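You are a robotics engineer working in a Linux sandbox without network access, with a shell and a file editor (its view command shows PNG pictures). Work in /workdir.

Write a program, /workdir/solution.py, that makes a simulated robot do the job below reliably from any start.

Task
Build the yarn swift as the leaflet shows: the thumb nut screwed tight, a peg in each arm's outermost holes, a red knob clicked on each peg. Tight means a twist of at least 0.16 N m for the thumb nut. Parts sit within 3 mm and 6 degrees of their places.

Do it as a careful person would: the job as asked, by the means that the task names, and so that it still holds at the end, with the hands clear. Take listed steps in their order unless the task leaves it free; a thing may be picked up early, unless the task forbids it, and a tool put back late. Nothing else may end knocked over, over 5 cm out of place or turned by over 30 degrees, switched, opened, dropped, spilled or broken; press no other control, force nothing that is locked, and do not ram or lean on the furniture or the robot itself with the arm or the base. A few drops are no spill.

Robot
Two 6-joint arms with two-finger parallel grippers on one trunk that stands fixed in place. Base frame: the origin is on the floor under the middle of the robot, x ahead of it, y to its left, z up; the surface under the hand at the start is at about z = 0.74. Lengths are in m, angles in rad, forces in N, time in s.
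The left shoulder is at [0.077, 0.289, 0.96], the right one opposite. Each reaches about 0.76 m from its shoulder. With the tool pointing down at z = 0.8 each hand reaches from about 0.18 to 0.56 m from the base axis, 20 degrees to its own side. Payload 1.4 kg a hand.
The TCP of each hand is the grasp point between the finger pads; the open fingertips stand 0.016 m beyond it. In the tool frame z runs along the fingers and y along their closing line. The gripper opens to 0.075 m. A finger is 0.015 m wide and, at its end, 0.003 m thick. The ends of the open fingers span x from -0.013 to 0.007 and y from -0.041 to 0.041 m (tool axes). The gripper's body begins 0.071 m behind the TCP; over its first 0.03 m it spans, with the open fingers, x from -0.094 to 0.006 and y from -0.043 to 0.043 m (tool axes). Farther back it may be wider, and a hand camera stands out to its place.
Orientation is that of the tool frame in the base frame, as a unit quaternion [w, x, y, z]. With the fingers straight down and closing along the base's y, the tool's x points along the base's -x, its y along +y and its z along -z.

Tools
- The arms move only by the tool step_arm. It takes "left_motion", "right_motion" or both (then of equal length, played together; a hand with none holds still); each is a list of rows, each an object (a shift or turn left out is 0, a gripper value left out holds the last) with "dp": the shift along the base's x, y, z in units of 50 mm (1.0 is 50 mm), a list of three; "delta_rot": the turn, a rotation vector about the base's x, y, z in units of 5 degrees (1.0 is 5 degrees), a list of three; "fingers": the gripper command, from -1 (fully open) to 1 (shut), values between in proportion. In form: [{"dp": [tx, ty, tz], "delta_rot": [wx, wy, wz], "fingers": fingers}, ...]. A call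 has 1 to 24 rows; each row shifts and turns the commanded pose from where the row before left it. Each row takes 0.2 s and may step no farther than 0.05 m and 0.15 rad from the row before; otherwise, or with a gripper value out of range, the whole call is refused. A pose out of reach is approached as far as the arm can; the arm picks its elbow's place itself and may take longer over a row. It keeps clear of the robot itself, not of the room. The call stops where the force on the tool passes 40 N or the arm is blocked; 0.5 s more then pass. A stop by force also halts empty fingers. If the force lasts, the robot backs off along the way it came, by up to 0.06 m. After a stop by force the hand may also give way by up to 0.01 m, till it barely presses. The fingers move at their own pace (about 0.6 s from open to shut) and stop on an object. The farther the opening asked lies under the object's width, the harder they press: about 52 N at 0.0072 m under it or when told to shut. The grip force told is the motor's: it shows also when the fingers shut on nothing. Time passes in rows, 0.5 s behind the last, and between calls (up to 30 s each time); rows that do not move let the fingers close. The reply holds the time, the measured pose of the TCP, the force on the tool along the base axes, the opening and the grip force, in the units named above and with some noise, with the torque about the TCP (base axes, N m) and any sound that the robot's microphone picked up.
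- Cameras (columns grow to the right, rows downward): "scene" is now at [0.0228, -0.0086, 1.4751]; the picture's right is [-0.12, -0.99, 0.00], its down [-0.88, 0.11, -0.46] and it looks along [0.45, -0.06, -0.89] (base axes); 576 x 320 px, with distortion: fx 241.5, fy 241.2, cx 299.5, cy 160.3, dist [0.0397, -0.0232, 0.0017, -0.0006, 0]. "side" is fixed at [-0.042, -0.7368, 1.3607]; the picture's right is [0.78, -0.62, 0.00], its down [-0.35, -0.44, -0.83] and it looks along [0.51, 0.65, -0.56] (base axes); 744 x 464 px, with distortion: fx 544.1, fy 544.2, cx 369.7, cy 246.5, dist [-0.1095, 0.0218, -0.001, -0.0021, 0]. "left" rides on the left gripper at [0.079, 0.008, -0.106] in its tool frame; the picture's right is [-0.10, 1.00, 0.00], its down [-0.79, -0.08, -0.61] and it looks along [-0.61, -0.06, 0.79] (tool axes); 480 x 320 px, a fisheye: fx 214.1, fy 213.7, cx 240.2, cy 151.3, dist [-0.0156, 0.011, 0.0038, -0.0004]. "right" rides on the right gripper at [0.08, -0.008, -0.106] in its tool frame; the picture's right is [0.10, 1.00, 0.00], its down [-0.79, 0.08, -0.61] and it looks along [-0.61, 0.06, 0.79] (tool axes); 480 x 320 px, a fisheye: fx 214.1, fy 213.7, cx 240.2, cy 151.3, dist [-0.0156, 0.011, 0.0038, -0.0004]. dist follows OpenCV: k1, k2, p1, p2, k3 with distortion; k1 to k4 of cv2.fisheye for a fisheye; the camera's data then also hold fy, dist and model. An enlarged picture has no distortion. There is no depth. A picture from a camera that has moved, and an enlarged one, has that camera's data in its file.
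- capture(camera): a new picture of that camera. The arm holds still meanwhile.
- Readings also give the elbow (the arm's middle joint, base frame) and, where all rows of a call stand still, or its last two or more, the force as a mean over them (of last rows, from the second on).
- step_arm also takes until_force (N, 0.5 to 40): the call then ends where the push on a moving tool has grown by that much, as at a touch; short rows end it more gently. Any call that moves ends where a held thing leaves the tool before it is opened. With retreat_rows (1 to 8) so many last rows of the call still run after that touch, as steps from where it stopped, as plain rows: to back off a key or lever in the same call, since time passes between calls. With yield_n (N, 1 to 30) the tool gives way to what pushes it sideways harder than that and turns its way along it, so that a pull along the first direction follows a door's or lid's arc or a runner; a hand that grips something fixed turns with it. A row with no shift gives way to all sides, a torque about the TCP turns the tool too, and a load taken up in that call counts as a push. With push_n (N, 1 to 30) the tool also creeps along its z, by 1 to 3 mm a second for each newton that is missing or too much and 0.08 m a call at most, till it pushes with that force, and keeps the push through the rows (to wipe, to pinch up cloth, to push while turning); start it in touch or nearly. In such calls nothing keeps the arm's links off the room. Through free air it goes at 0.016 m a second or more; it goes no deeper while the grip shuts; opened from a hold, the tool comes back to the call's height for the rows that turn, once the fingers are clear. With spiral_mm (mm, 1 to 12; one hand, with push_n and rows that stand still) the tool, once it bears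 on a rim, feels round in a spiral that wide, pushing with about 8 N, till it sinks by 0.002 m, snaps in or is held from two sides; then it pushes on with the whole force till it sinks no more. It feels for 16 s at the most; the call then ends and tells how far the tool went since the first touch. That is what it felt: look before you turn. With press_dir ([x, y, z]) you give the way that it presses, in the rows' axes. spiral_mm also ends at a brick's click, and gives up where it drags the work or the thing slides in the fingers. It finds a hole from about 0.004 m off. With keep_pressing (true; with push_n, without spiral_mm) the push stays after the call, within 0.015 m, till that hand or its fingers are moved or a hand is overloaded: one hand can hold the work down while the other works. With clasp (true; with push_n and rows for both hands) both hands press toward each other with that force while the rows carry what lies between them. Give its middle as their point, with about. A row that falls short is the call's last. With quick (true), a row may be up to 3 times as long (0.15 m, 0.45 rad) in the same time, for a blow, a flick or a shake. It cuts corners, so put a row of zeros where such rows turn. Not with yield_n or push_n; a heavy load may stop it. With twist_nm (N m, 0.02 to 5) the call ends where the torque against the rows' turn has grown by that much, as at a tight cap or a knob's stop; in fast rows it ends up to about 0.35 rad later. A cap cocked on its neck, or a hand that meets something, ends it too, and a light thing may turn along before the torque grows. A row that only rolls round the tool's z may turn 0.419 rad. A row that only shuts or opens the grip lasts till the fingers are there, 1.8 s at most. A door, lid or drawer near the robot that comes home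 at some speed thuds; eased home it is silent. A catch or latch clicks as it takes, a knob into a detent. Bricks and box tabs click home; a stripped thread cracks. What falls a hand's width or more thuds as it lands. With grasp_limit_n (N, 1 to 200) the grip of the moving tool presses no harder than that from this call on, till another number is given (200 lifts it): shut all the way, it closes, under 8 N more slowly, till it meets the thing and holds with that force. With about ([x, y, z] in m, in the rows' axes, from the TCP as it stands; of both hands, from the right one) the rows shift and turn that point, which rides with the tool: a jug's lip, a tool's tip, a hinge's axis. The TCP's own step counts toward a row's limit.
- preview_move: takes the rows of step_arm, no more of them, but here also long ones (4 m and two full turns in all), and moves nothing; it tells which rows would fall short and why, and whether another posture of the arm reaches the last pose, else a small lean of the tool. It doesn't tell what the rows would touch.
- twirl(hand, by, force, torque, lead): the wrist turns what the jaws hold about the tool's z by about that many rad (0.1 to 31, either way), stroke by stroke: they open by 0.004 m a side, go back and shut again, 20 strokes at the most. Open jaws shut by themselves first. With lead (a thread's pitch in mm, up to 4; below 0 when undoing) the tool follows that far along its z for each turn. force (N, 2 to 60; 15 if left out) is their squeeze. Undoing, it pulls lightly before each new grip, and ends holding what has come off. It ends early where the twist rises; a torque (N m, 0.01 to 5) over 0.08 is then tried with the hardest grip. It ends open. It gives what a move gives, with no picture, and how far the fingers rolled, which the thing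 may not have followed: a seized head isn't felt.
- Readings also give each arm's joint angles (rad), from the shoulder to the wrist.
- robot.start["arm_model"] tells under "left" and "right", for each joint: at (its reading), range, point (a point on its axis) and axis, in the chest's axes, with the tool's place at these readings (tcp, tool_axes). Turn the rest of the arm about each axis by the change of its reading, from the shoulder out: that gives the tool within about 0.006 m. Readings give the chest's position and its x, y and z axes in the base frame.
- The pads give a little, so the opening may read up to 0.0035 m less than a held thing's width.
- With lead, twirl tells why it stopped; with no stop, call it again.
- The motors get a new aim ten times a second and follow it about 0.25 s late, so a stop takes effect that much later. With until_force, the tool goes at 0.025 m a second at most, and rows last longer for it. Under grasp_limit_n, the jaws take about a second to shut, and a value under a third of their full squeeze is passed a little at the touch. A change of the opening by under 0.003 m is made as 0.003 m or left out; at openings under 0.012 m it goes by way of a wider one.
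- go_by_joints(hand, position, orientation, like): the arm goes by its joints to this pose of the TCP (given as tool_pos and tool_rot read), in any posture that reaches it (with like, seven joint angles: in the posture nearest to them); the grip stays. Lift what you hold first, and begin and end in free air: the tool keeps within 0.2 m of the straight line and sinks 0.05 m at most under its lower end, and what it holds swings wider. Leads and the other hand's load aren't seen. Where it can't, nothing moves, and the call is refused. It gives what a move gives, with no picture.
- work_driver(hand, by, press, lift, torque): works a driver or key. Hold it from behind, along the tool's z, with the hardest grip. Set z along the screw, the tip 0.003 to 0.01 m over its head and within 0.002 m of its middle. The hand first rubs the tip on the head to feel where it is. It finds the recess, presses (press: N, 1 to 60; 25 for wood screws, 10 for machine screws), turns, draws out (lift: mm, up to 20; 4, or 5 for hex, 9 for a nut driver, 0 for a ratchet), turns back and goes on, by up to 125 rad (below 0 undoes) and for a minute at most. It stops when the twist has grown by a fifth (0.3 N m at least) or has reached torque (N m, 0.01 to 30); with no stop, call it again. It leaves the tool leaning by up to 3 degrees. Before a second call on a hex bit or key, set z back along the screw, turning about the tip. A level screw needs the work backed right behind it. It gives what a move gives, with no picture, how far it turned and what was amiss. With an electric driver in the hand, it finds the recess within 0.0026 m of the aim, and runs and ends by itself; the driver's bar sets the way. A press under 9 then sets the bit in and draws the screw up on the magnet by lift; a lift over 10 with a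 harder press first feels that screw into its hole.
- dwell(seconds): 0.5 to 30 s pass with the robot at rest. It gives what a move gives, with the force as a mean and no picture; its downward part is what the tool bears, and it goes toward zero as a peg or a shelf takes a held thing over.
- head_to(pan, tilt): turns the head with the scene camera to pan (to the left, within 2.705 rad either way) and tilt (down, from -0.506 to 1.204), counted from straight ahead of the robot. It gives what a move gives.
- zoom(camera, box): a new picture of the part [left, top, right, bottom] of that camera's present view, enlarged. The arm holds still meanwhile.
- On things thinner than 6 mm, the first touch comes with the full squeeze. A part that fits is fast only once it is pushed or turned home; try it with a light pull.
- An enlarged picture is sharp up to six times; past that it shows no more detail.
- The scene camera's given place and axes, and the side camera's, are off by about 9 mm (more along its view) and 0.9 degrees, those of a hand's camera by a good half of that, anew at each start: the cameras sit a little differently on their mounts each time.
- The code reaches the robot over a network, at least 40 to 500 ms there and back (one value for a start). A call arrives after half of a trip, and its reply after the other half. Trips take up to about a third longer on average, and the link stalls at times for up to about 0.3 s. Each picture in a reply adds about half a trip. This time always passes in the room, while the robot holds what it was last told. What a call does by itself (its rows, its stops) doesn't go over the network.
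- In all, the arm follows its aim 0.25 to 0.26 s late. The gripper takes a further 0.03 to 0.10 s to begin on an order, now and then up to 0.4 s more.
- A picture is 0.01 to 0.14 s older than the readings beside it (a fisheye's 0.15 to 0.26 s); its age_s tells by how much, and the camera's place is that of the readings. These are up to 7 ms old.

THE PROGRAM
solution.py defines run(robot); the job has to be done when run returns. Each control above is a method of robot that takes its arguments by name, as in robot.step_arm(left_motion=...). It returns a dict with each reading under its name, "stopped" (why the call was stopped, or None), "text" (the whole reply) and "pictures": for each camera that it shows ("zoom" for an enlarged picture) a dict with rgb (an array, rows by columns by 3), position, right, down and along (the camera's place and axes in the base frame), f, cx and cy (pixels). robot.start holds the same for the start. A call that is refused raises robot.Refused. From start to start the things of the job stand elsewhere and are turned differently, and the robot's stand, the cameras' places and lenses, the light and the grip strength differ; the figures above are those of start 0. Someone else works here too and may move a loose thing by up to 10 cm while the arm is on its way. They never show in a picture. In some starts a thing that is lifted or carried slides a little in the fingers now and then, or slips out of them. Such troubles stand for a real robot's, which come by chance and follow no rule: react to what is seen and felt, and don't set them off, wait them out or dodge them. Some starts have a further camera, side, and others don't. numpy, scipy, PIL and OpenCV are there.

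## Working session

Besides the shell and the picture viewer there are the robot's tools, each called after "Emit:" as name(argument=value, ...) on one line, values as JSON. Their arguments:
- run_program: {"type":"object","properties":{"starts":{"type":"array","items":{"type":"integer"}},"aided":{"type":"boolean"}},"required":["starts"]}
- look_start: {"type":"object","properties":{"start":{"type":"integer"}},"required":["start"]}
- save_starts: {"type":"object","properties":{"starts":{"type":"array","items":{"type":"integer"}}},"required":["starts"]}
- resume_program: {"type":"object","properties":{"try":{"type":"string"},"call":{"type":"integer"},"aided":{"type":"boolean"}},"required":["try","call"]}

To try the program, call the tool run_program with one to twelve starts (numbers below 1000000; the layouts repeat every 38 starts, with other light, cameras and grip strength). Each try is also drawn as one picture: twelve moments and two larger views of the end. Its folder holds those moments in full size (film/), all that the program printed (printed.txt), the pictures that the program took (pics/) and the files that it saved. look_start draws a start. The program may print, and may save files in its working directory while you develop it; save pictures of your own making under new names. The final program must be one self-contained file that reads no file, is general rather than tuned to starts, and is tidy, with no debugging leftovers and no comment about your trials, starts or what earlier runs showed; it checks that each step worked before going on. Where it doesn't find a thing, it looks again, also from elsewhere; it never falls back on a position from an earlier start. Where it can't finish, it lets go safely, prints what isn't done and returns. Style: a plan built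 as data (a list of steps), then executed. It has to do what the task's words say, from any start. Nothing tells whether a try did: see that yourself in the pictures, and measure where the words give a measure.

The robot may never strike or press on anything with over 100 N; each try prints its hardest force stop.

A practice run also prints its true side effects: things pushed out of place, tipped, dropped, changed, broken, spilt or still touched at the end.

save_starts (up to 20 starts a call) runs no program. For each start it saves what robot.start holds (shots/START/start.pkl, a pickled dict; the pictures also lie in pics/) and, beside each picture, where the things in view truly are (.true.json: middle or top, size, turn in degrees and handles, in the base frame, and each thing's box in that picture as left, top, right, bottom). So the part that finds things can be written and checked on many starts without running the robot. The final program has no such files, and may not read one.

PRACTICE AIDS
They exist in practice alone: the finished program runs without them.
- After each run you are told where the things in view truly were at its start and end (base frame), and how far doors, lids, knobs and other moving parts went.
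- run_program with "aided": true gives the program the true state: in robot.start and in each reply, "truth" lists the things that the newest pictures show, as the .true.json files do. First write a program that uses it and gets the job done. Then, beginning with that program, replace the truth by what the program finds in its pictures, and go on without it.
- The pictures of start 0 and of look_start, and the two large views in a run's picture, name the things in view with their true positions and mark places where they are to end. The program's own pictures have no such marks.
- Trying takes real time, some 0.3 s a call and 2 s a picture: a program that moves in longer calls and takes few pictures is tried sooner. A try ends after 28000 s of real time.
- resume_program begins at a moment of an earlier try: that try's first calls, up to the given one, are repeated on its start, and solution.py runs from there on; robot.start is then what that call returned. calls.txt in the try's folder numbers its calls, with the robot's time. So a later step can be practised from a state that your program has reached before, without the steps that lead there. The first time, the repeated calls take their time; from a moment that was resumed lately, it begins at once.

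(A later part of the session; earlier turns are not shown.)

```bash
cd /workdir && ls && wc -l src/*.py && ls runs | tail -20
```

```text
an1.py
base.py
bo.py
cal.py
cmdq.py
crop.py
dev.py
dims.py
dry.sh
e1.py
e2.py
e3.py
e4.py
e5.py
ed.py
ev.py
ins.py
kd.py
kin.py
kit.py
kt.py
lagfit.py
last.sh
ld.py
lib0.py
mk.py
mo.py
mont.py
near.py
notch.py
pf.py
pics
pre.py
reach19.py
reinsp.py
rl.py
rp.py
runs
shots
slip.py
solution.py
src
start0
sup.py
t1.py
t10.py
t11.py
t12.py
t13.py
t14.py
t15.py
t16.py
t17.py
t18.py
t19.py
t2.py
t20.py
t21.py
t22.py
t23.py
t24.py
t25.py
t26.py
t27.py
t3.py
t4.py
t40.py
t41.py
t42.py
t43.py
t44.py
t45.py
t46.py
t47.py
t5.py
t6.py
t7.py
t8.py
t9.py
tmp
trims.py
tru.py
v.sh
w.py
wt.py
x35.py
x_common.py
xp.py
xs.py
   135 src/a_geom.py
   264 src/b_model.py
   270 src/c_vision.py
   263 src/d_arm.py
   178 src/e_find.py
   247 src/f_bench.py
   328 src/g_hands.py
   357 src/h_skills.py
   219 src/i_plan.py
  2261 total
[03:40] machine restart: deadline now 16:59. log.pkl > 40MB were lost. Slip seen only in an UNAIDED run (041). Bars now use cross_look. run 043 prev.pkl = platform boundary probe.
039_start2
039_start3
039_start4
039_start5
039_start9
040_start10
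040_start14
040_start16
040_start17
040_start19
040_start44
040_start5
040_start9
041_start19
042_start19
043_start19
044_start10
044_start14
044_start16
044_start19
```

```bash
cd /workdir && cat src/h_skills.py
```

```text
# --------------------------------------------------------------------------- handling the parts

# degrees by which a part may lean when it is set down, the best first; at 90 it is laid down
LEANS = {**dict.fromkeys(KIT, (0, 12, -12, 22, -22, 32, -32, 90, -90)), **dict.fromkeys(BARS, (0,)),
         "peg": (90, 75, 60, 45, 30, -30, -45, -60, -75, -90)}
ASKEW = {"spacer": 1.2, "washer": 3, "nut": 2, "peg": 2, "knob": 2.5}     # degrees it may lean going on
NUT_HOME, THREAD = 0.077, 0.00125
SNUG, TIGHT, FIRM = 0.13, 0.19, 0.27                      # N m on the nut, beyond the wrist's friction
ROCK = 6 * DEG                                            # how far the arms give way to a push


class Fitter(Hands):
    """Taking, setting down, turning and fitting."""

    def __init__(self, robot):
        super().__init__(robot)
        self.wound, self.idle = 0.0, []                   # the nut's turns, and the twists that they took

    def approach(self, plan):
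        self.park(but=plan.arm)
        self.travel(plan.arm, plan.at @ HOVER, GRIPS[plan.part.kind][0] + GAPE)
        self.inspect(plan.arm, plan.part)

    def take(self, plan):
        """Picks a part up; gives False, with the hand over it, if it lies otherwise than planned."""
        arm, part, width = plan.arm, plan.part, GRIPS[plan.part.kind][0]
        part.T, offset = plan.stance, inv(plan.stance) @ plan.at
        self.approach(plan)
        change = untwist(inv(plan.stance) @ part.T)
        if np.linalg.norm(change[:3]) > 0.008 or np.linalg.norm(change[3:]) > 6 * DEG:
            return False
        at = part.T @ offset
        arm.move(shifted(at, Z * 0.002), pace=0.015)
        if arm.trim(at, PADS, np.diag([2 * MM, 2 * MM, 1.5 * MM] + [1.5 * DEG] * 3), 5) > 3:
            raise Setback(f"the {arm.hand} hand does not get round the {part.kind}")
        arm.grip(0)
        if not -0.0055 < arm.opening - width < 0.002:
            raise Setback(f"the fingers have not closed on the {part.kind}")
        if part.kind not in BARS:                         # once lifted, its distance is hard to tell
            self.look(arm, free=[part])
        T = inv(arm.T) @ part.T
        axis = T[:3, 1] if part.kind in BARS else T[:3, 2]
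        T = turned(T, swing(axis, Y * axis if part.kind in BARS else axis - Y * axis), PADS)
        self.forget(part)
        part.T = part.home = shifted(T, -Y * T[1, 3])
        part.carried, part.solids, part.tries = True, part.solids + SHADED.get(part.kind, []), 0
        arm.load, arm.heard = part, ""
        arm.move(shifted(arm.T, 0.035 * (Z if part.kind in (*BARS, *FIXTURES) else -arm.T[:3, 2])), pace=0.012)
        return True

    def let_go(self, arm, rise):
        part, arm.load = arm.load, None
        part = Body(part.kind, arm.T @ part.T)
        self.bodies.append(part)
        arm.grip(arm.opening + 0.013)
        arm.move(shifted(arm.T, Z * rise), pace=0.02)
        return part

    def set_down(self, arm, seats):
        """Stands the part in a hand on one of some places on the board."""
        part = arm.load
        plan = self.choose_put(arm, seats, 0.01, LEANS[part.kind]) if seats else Plan(np.inf)
        if plan.cost == np.inf:
            raise Setback(f"there is no place to set the {part.kind} down")
        self.travel(arm, shifted(plan.put, Z * 0.03) @ inv(part.T))
        self.look(arm, apply(arm.T, part.middle), [part])
        arm.move(shifted(plan.put, -Z * 0.003) @ inv(part.T), pace=0.01, free=False)
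        part = self.let_go(arm, 0.05)
        x, y, _ = apply(inv(self.bodies[0].T), part.middle)
        toppled = 1 if part.kind == "peg" else part.toppled
        yaw = np.arctan2(*part.T[1::-1, 2 * (toppled == 1)]) - yaw_of(self.bodies[0].T)
        part.T = self.bodies[0].T @ rests(part.kind, x, y, yaw, toppled)[0]
        self.inspect(arm, part)

    def put_aside(self, arm):
        self.set_down(arm, self.free_spots(arm.load, arm.T[:3, 3]))

    def relocate(self, part):
        """Moves a part that is awkward to take to a free spot."""
        spots = self.free_spots(part, part.p)
        plan = self.choose_move(part, spots)
        if plan.cost < np.inf:
            if self.take(plan):
                self.set_down(plan.arm, spots)
            return
        for rotor, angle in itertools.product(self.built("lower arm"), (45, 22, -22, 90)):
            with supposing(rotor, rotor.T @ flat(0, 0, 0, angle * DEG)):
                plan = self.choose_move(part, spots)
            if plan.cost < np.inf:
                self.turn_arms(angle * DEG)
                return self.relocate(part)
        with supposing(part, flat(*part.middle[:2], TOP + 0.02, yaw_of(part.T))):
            plan = self.choose_move(part, spots)          # perhaps it lies otherwise than it seems
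        part.tries += 1
        if plan.cost == np.inf or part.tries > 1:
            self.distrust(part)
            raise Setback(f"no hand can take the {part.kind}")
        self.approach(plan)

    def choose_move(self, part, spots):
        plan = self.choose(part, spots, 0.01, LEANS[part.kind])
        if plan.cost > 10 and part.kind in RISES:
            return min(plan, self.choose(part, spots, 0.01, LEANS[part.kind], True), key=lambda p: p.cost)
        return plan

    def pushes(self, angle):
        """Ways to turn the arms with the side of the shut fingers: costs, hands and tool poses."""
        rotor, sign = self.one("lower arm"), np.sign(angle)
        corners = np.vstack([solid.samples for solid in gripper(0).solids])
        spokes = yaw_of(rotor.T) + np.arange(0, 4, 1 if self.built("upper arm") else 2) * np.pi / 2
        for arm in self.arms:
            ways, costs = [], []
            for skew, pitch in itertools.product(range(-90, 91, 30), (0, 12, 24)):
                R = turn(Z * (arm.chain.bearing(rotor.p) + skew * DEG)) @ turn(-Y * pitch * DEG) @ DOWN
                points = corners @ R.T
                tips = points[points[:, 2] < points[:, 2].min() + 0.016]
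                for spoke, radius in itertools.product(spokes, (0.075, 0.11)):
                    ways.append([])
                    costs.append(0.002 * pitch ** 2 + 0.5 * (radius < 0.1))
                    for step in np.r_[-sign * 0.014 / radius, np.linspace(0, angle, 5)]:
                        out = heading(spoke + step)
                        ahead = sign * np.cross(Z, out)
                        ways[-1].append(pose(rotor.p + radius * out - (0.015 + (tips @ ahead).max()) * ahead
                                             + Z * (0.002 - tips[:, 2].min()), R))
            ways = np.array(ways)
            lifted = nudged(ways[:, [0, -1]], np.r_[Z * 0.04, 0, 0, 0])
            costs = costs + 3 * strain(arm, np.concatenate([ways, lifted], 1)).mean(1)
            yield from ((cost, arm, way) for cost, way in zip(costs, ways) if cost < np.inf)

    def push_arms(self, angle):
        """Turns the arms in one push; gives False if no hand can."""
        rotor, rooms, solids = self.one("lower arm"), [], hand_solids(0)
        for step in np.r_[0, np.linspace(0, angle, 5)]:
            with supposing(rotor, rotor.T @ flat(0, 0, 0, step)):
                rooms.append(self.room(*self.swift()[1:]))
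        for _, arm, way in sorted(self.pushes(angle), key=lambda push: push[0]):
            if arm.load is None and all(room.gap(solids, shifted(T, Z * rise), 0.012) > 0.01
                                        for room, T in zip(rooms, way) for rise in (0, 0.04)):
                break
        else:
            return False
        self.park(but=arm)
        self.travel(arm, shifted(way[0], Z * 0.04), 0)
        before = flat(*rotor.p, yaw_of(rotor.T))
        self.look(arm, free=self.swift())
        if abs(wrap(yaw_of(rotor.T) - yaw_of(before))) < 4 * DEG:
            way = nudged(way, np.r_[rotor.p - before[:3, 3], 0, 0, 0])
            arm.move(way[0], pace=0.015)
            arm.follow(np.vstack([arm.line(*way[1:], pace=0.008)]), free=False)
            arm.move(shifted(arm.T, unit(way[-2, :3, 3] - way[-1, :3, 3]) * 0.003 + Z * 0.04), pace=0.02)
            rotor.place(flat(*rotor.p, yaw_of(before) + angle))
            self.look(arm, free=self.swift())
        return True

    def turn_arms(self, angle, within=7 * DEG):
        """Turns the arms about the bolt by an angle."""
        rotor, foot = self.one("lower arm"), self.one("foot")
        left, most = angle, 100 * DEG
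        goal = yaw_of(rotor.T) - yaw_of(foot.T) + angle
        for _ in range(10):
            if abs(left) < within:
                return
            if not self.push_arms(left / np.ceil(abs(left) / most)):
                most /= 2
            left = wrap(goal - yaw_of(rotor.T) + yaw_of(foot.T))
        raise Setback("the arms do not turn as they should")

    def line_up(self, arm, base, seat, entry, other, farther):
        """Brings the part in a hand over its seat, so that the shoulder alone lowers it in.

        Unless the other hand sees better, the part is taken to be so much farther off than it looks.
        """
        part, free = arm.load, [arm.load] + list(dict.fromkeys(self.swift() + base.chain))
        part.slack = 1.0
        for attempt in range(5):
            self.look(arm, apply(base.T @ seat, Z * entry), free,
                      wide=attempt == 0 or part.kind in BARS)
            if base.support < 0.2 and base.seen > 30:
                raise Setback(f"the {base.kind} is not where it was")
            if other:
                self.cross_look(arm, other, base)
            held = shifted(part.T, farther * part.slack * unit(part.p - arm.mount[:3, 3]))
            (q,), (margin,) = arm.solve(shifted(base.T @ seat, Z * entry) @ inv(held), arm.q)
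            if margin < 0 or np.linalg.norm(rotvec((inv(arm.T) @ arm.forward(q)[0][0])[:3, :3])) > 15 * DEG:
                raise Setback(f"the {part.kind} has turned in the fingers, or its place has")
            motion = arm.forward(q)[1][0][:, 1]
            motion, rate = motion / motion[2], np.eye(6)[1] / motion[2]
            askew, spin = ASKEW.get(part.kind, 1.5) * DEG, (1.5 if part.kind in LAPPED else 8) * DEG
            slack = np.diag([0.6 * MM, 0.6 * MM, 0, askew, askew, spin])
            slack[2], before = 0.002 * motion, arm.q
            left = arm.trim(arm.forward(q + 0.0055 * rate)[0][0], part.p, slack)
            if attempt and left < 1.6 and np.abs(arm.q - before).max() < 0.012 or attempt > 1 and left > 3:
                break
        if left > 2:
            raise Setback(f"the {part.kind} cannot be lined up from here")
        return rate

    def insert(self, arm, base, seat):
        """Fits the part in a hand to its seat and lets go of it."""
        part, entry = arm.load, FITS[arm.load.kind][2]
        plan = self.choose_put(arm, [(0, base.T @ seat)], entry)
        part.tries += 1
        if plan.cost == np.inf:
            raise Setback(f"the {arm.hand} hand does not reach the {part.kind}'s place")
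        seat = inv(base.T) @ plan.put

        def tool(height):
            return shifted(base.T @ seat, Z * height) @ inv(part.T)

        def height():
            return (arm.T @ part.T - base.T @ seat)[2, 3]

        finish = {"peg": self.press_peg, "knob": self.press_knob}.get(part.kind, self.slide_down)
        self.park(but=arm)
        self.travel(arm, tool(entry + 0.02))
        other = self.watcher(arm, plan.put[:3, 3] + Z * entry)
        for farther in (0, -0.002, 0.002, -0.004):
            rate = self.line_up(arm, base, seat, entry, other, farther)
            path = [arm.q - rate * (height() - entry + 0.007) * t for t in (1 / 3, 2 / 3, 1)]
            arm.follow(path, free=False)
            if height() > entry - 0.003:
                arm.follow(path[-1:], free=False, push=4)
            if finish(arm, tool, height):
                break
            print(f"the {part.kind} did not go in; once more")
            arm.move(tool(max(height(), 0) + 0.005), tool(entry + 0.012), pace=0.012, free=False)
        else:
            raise Setback(f"the {part.kind} does not go in")
        part = self.let_go(arm, {"peg": 0.06, "knob": 0.045}.get(part.kind, max(entry + 0.012, 0.03)))
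        part.mount(base, spun_like(seat, inv(base.T) @ part.T) if part.kind == "lower arm" else seat)
        free = dict.fromkeys(self.swift() + [body for body in part.chain if body.kind in PLAY])
        self.look(arm, part.middle, list(free), wide=True)
        if part.support < 0.2 and part.seen > 10:
            self.forget(part)
            raise Setback(f"the {part.kind} is not seen in its place")

    def slide_down(self, arm, tool, height):
        """Lowers a part that has met the bolt's end down the bolt."""
        part, entry = arm.load, FITS[arm.load.kind][2]
        if height() > entry - 0.002:
            return False
        for level in (0.014, -0.004) if part.kind in LAPPED else (-0.004,):
            for aim in np.linspace(height(), level, int(abs(height() - level) / 0.02) + 2)[1:]:
                arm.move(tool(aim), pace=0.008, free=False)
                if height() > max(aim, 0) + 0.011:
                    return False
            if level > 0:
                self.look(arm, apply(arm.T, part.p), [part] + self.swift())
                arm.trim(tool(level), part.p, np.diag([2 * MM, 2 * MM, 3 * MM, 2 * DEG, 2 * DEG, 0.8 * DEG]), 4)
        tips = apply(inv(part.T), np.vstack([solid.corners for solid in FINGERS[1]]))[:, 2].min()
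        if height() + min(tips, 0) > 0.002:
            arm.move(tool(-0.004), free=False, push=5)
            arm.relax()
        return height() + min(tips, 0) < 0.0045

    def rocked(self, T, tilt, less=0.0):
        """A tool pose at an arm's end, when the arms have given way by a tilt; it may lean less."""
        hub = self.one("lower arm").p
        axis = np.cross(Z, unit((T[:3, 3] - hub) * [1, 1, 0]))
        return turned(turned(T, -axis * less, apply(T, PADS)), axis * tilt, hub)

    def press_peg(self, arm, tool, height):
        """Pushes a peg home; one that has missed its hole stands too high at the arms' stop."""
        path = arm.line(tool(0.002), self.rocked(tool(0), ROCK), pace=0.006)
        arm.follow(path, free=False)
        if height() > -0.013:
            arm.follow(path[-1:], free=False, push=4)
        if height() > -0.0115:
            return False
        arm.press(-7 * Z)
        arm.move(self.rocked(tool(0), DEG), pace=0.008, free=False)
        return True

    def press_knob(self, arm, tool, height):
        """Presses a knob on, harder and harder, till it is heard to snap. The push goes inward,
        lest the swift tip; that leans the peg in its hole, and the knob has to lean with it."""
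        def snapped():
            return "snap" in arm.heard or "click" in arm.heard

        way = self.rocked(pose(arm.T[:3, 3]), 2 * ROCK)[:3, :3] @ -Z
        for less in (2 * DEG, 4.5 * DEG):
            arm.move(self.rocked(tool(0), ROCK, less), pace=0.006, free=False)
            for force in (8, 12, 15, 18, 21, 24):
                before = arm.T
                arm.press(force * way)
                skids = height() < -0.035 or force > 12 and np.linalg.norm((arm.T - before)[:2, 3]) > 0.004
                if skids or snapped():
                    break
            arm.relax()
            if skids or snapped():
                break
        if snapped():
            arm.move(self.rocked(tool(0), DEG), pace=0.008, free=False)
        return snapped()

    def stroke(self, nut):
        """The hand, grasp and yaws of the longest clockwise turn that can be given the nut."""
        best = (-np.inf,)
        for arm, pitch in itertools.product(self.arms, range(0, 25, 6)):
            yaws, way = arm.chain.bearing(nut.p) + np.arange(135, -136, -7.5) * DEG, grasp("nut", pitch * DEG)
            poses = np.array([[flat(*nut.p[:2], TOP + z, yaw) @ way for z in (NUT_HOME, 0.105)] for yaw in yaws])
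            runs = itertools.groupby(zip(np.isfinite(strain(arm, poses)).all(1), yaws), key=lambda r: r[0])
            for run in ([yaw for _, yaw in group] for ok, group in runs if ok):
                best = max(best, (len(run) - 0.4 * pitch, arm, way, np.array(run)), key=lambda b: b[0])
        if len(best) == 1 or len(best[3]) < 6:
            raise Setback("no hand can turn the nut")
        return best[1:]

    def wind(self, arm, path):
        """One stroke on the gripped nut. Once it is snug, it is pressed hard, so that the feet
        hold on the board, and turned on. Gives the steps made and the twist then reached."""
        done, twists = 0, []
        while done < len(path) - 1 and len(twists) < 5 and max(twists, default=0) < FIRM:
            steps = 2 if twists else 4 if self.wound > 4.4 or not self.idle else 16
            arm.follow(path[done + 1:done + 1 + steps], free=False, push=17 if twists else 9)
            done = min(done + steps, len(path) - 1)
            twist = arm.twist - np.median(self.idle or [min(arm.twist, 0.25)])
            if twists or twist > SNUG:
                twists.append(twist)
            else:
                self.idle.append(arm.twist)
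            if twists and self.wound < 3.5:
                raise Setback("the nut binds before it is down")
        return done, max(twists[1:] + [twist for twist in twists if twist > FIRM], default=0)

    def screw(self, nut):
        """Screws the nut down, stroke by stroke, till it is tight."""
        foot, free = nut.base, self.swift() + [nut]
        arm, way, yaws = self.stroke(nut)

        def tool(yaw, rise=0.002):
            return flat(*(nut.p + Z * rise), yaw) @ way

        self.park(but=arm)
        self.travel(arm, tool(yaws[0], 0.025), 0.055)
        self.look(arm, nut.middle, free, wide=True)
        arm.move(tool(yaws[0]), pace=0.012)
        self.look(arm, nut.middle, free)
        for _ in range(int(10 * 2 * np.pi / np.ptp(yaws))):
            arm.trim(tool(yaws[0]), PADS, np.diag([1.5 * MM] * 3 + [1.5 * DEG] * 2 + [8 * DEG]), 3)
            arm.grip(0)
            if abs(arm.opening - GRIPS["nut"][0]) > 0.003:
                raise Setback("the fingers have not closed on the nut")
            done, twist = self.wind(arm, arm.solve([tool(yaw) for yaw in yaws])[0])
            arm.relax()
            arm.grip(0.055)
            turns = (yaws[0] - yaws[done]) / (2 * np.pi)
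            self.wound += turns
            nut.mount(foot, flat(0, 0, max(NUT_HOME, nut.seat[2, 3] - THREAD * turns)))
            arm.follow(arm.solve([tool(yaw, 0.004) for yaw in yaws[done::-1]])[0])
            self.look(arm, nut.middle, free, wide=self.wound > 4.4)
            if twist > TIGHT and nut.seat[2, 3] < NUT_HOME + 0.004:
                arm.move(tool(yaws[0], 0.025), pace=0.015)
                return
        raise Setback("the nut does not come tight")
```

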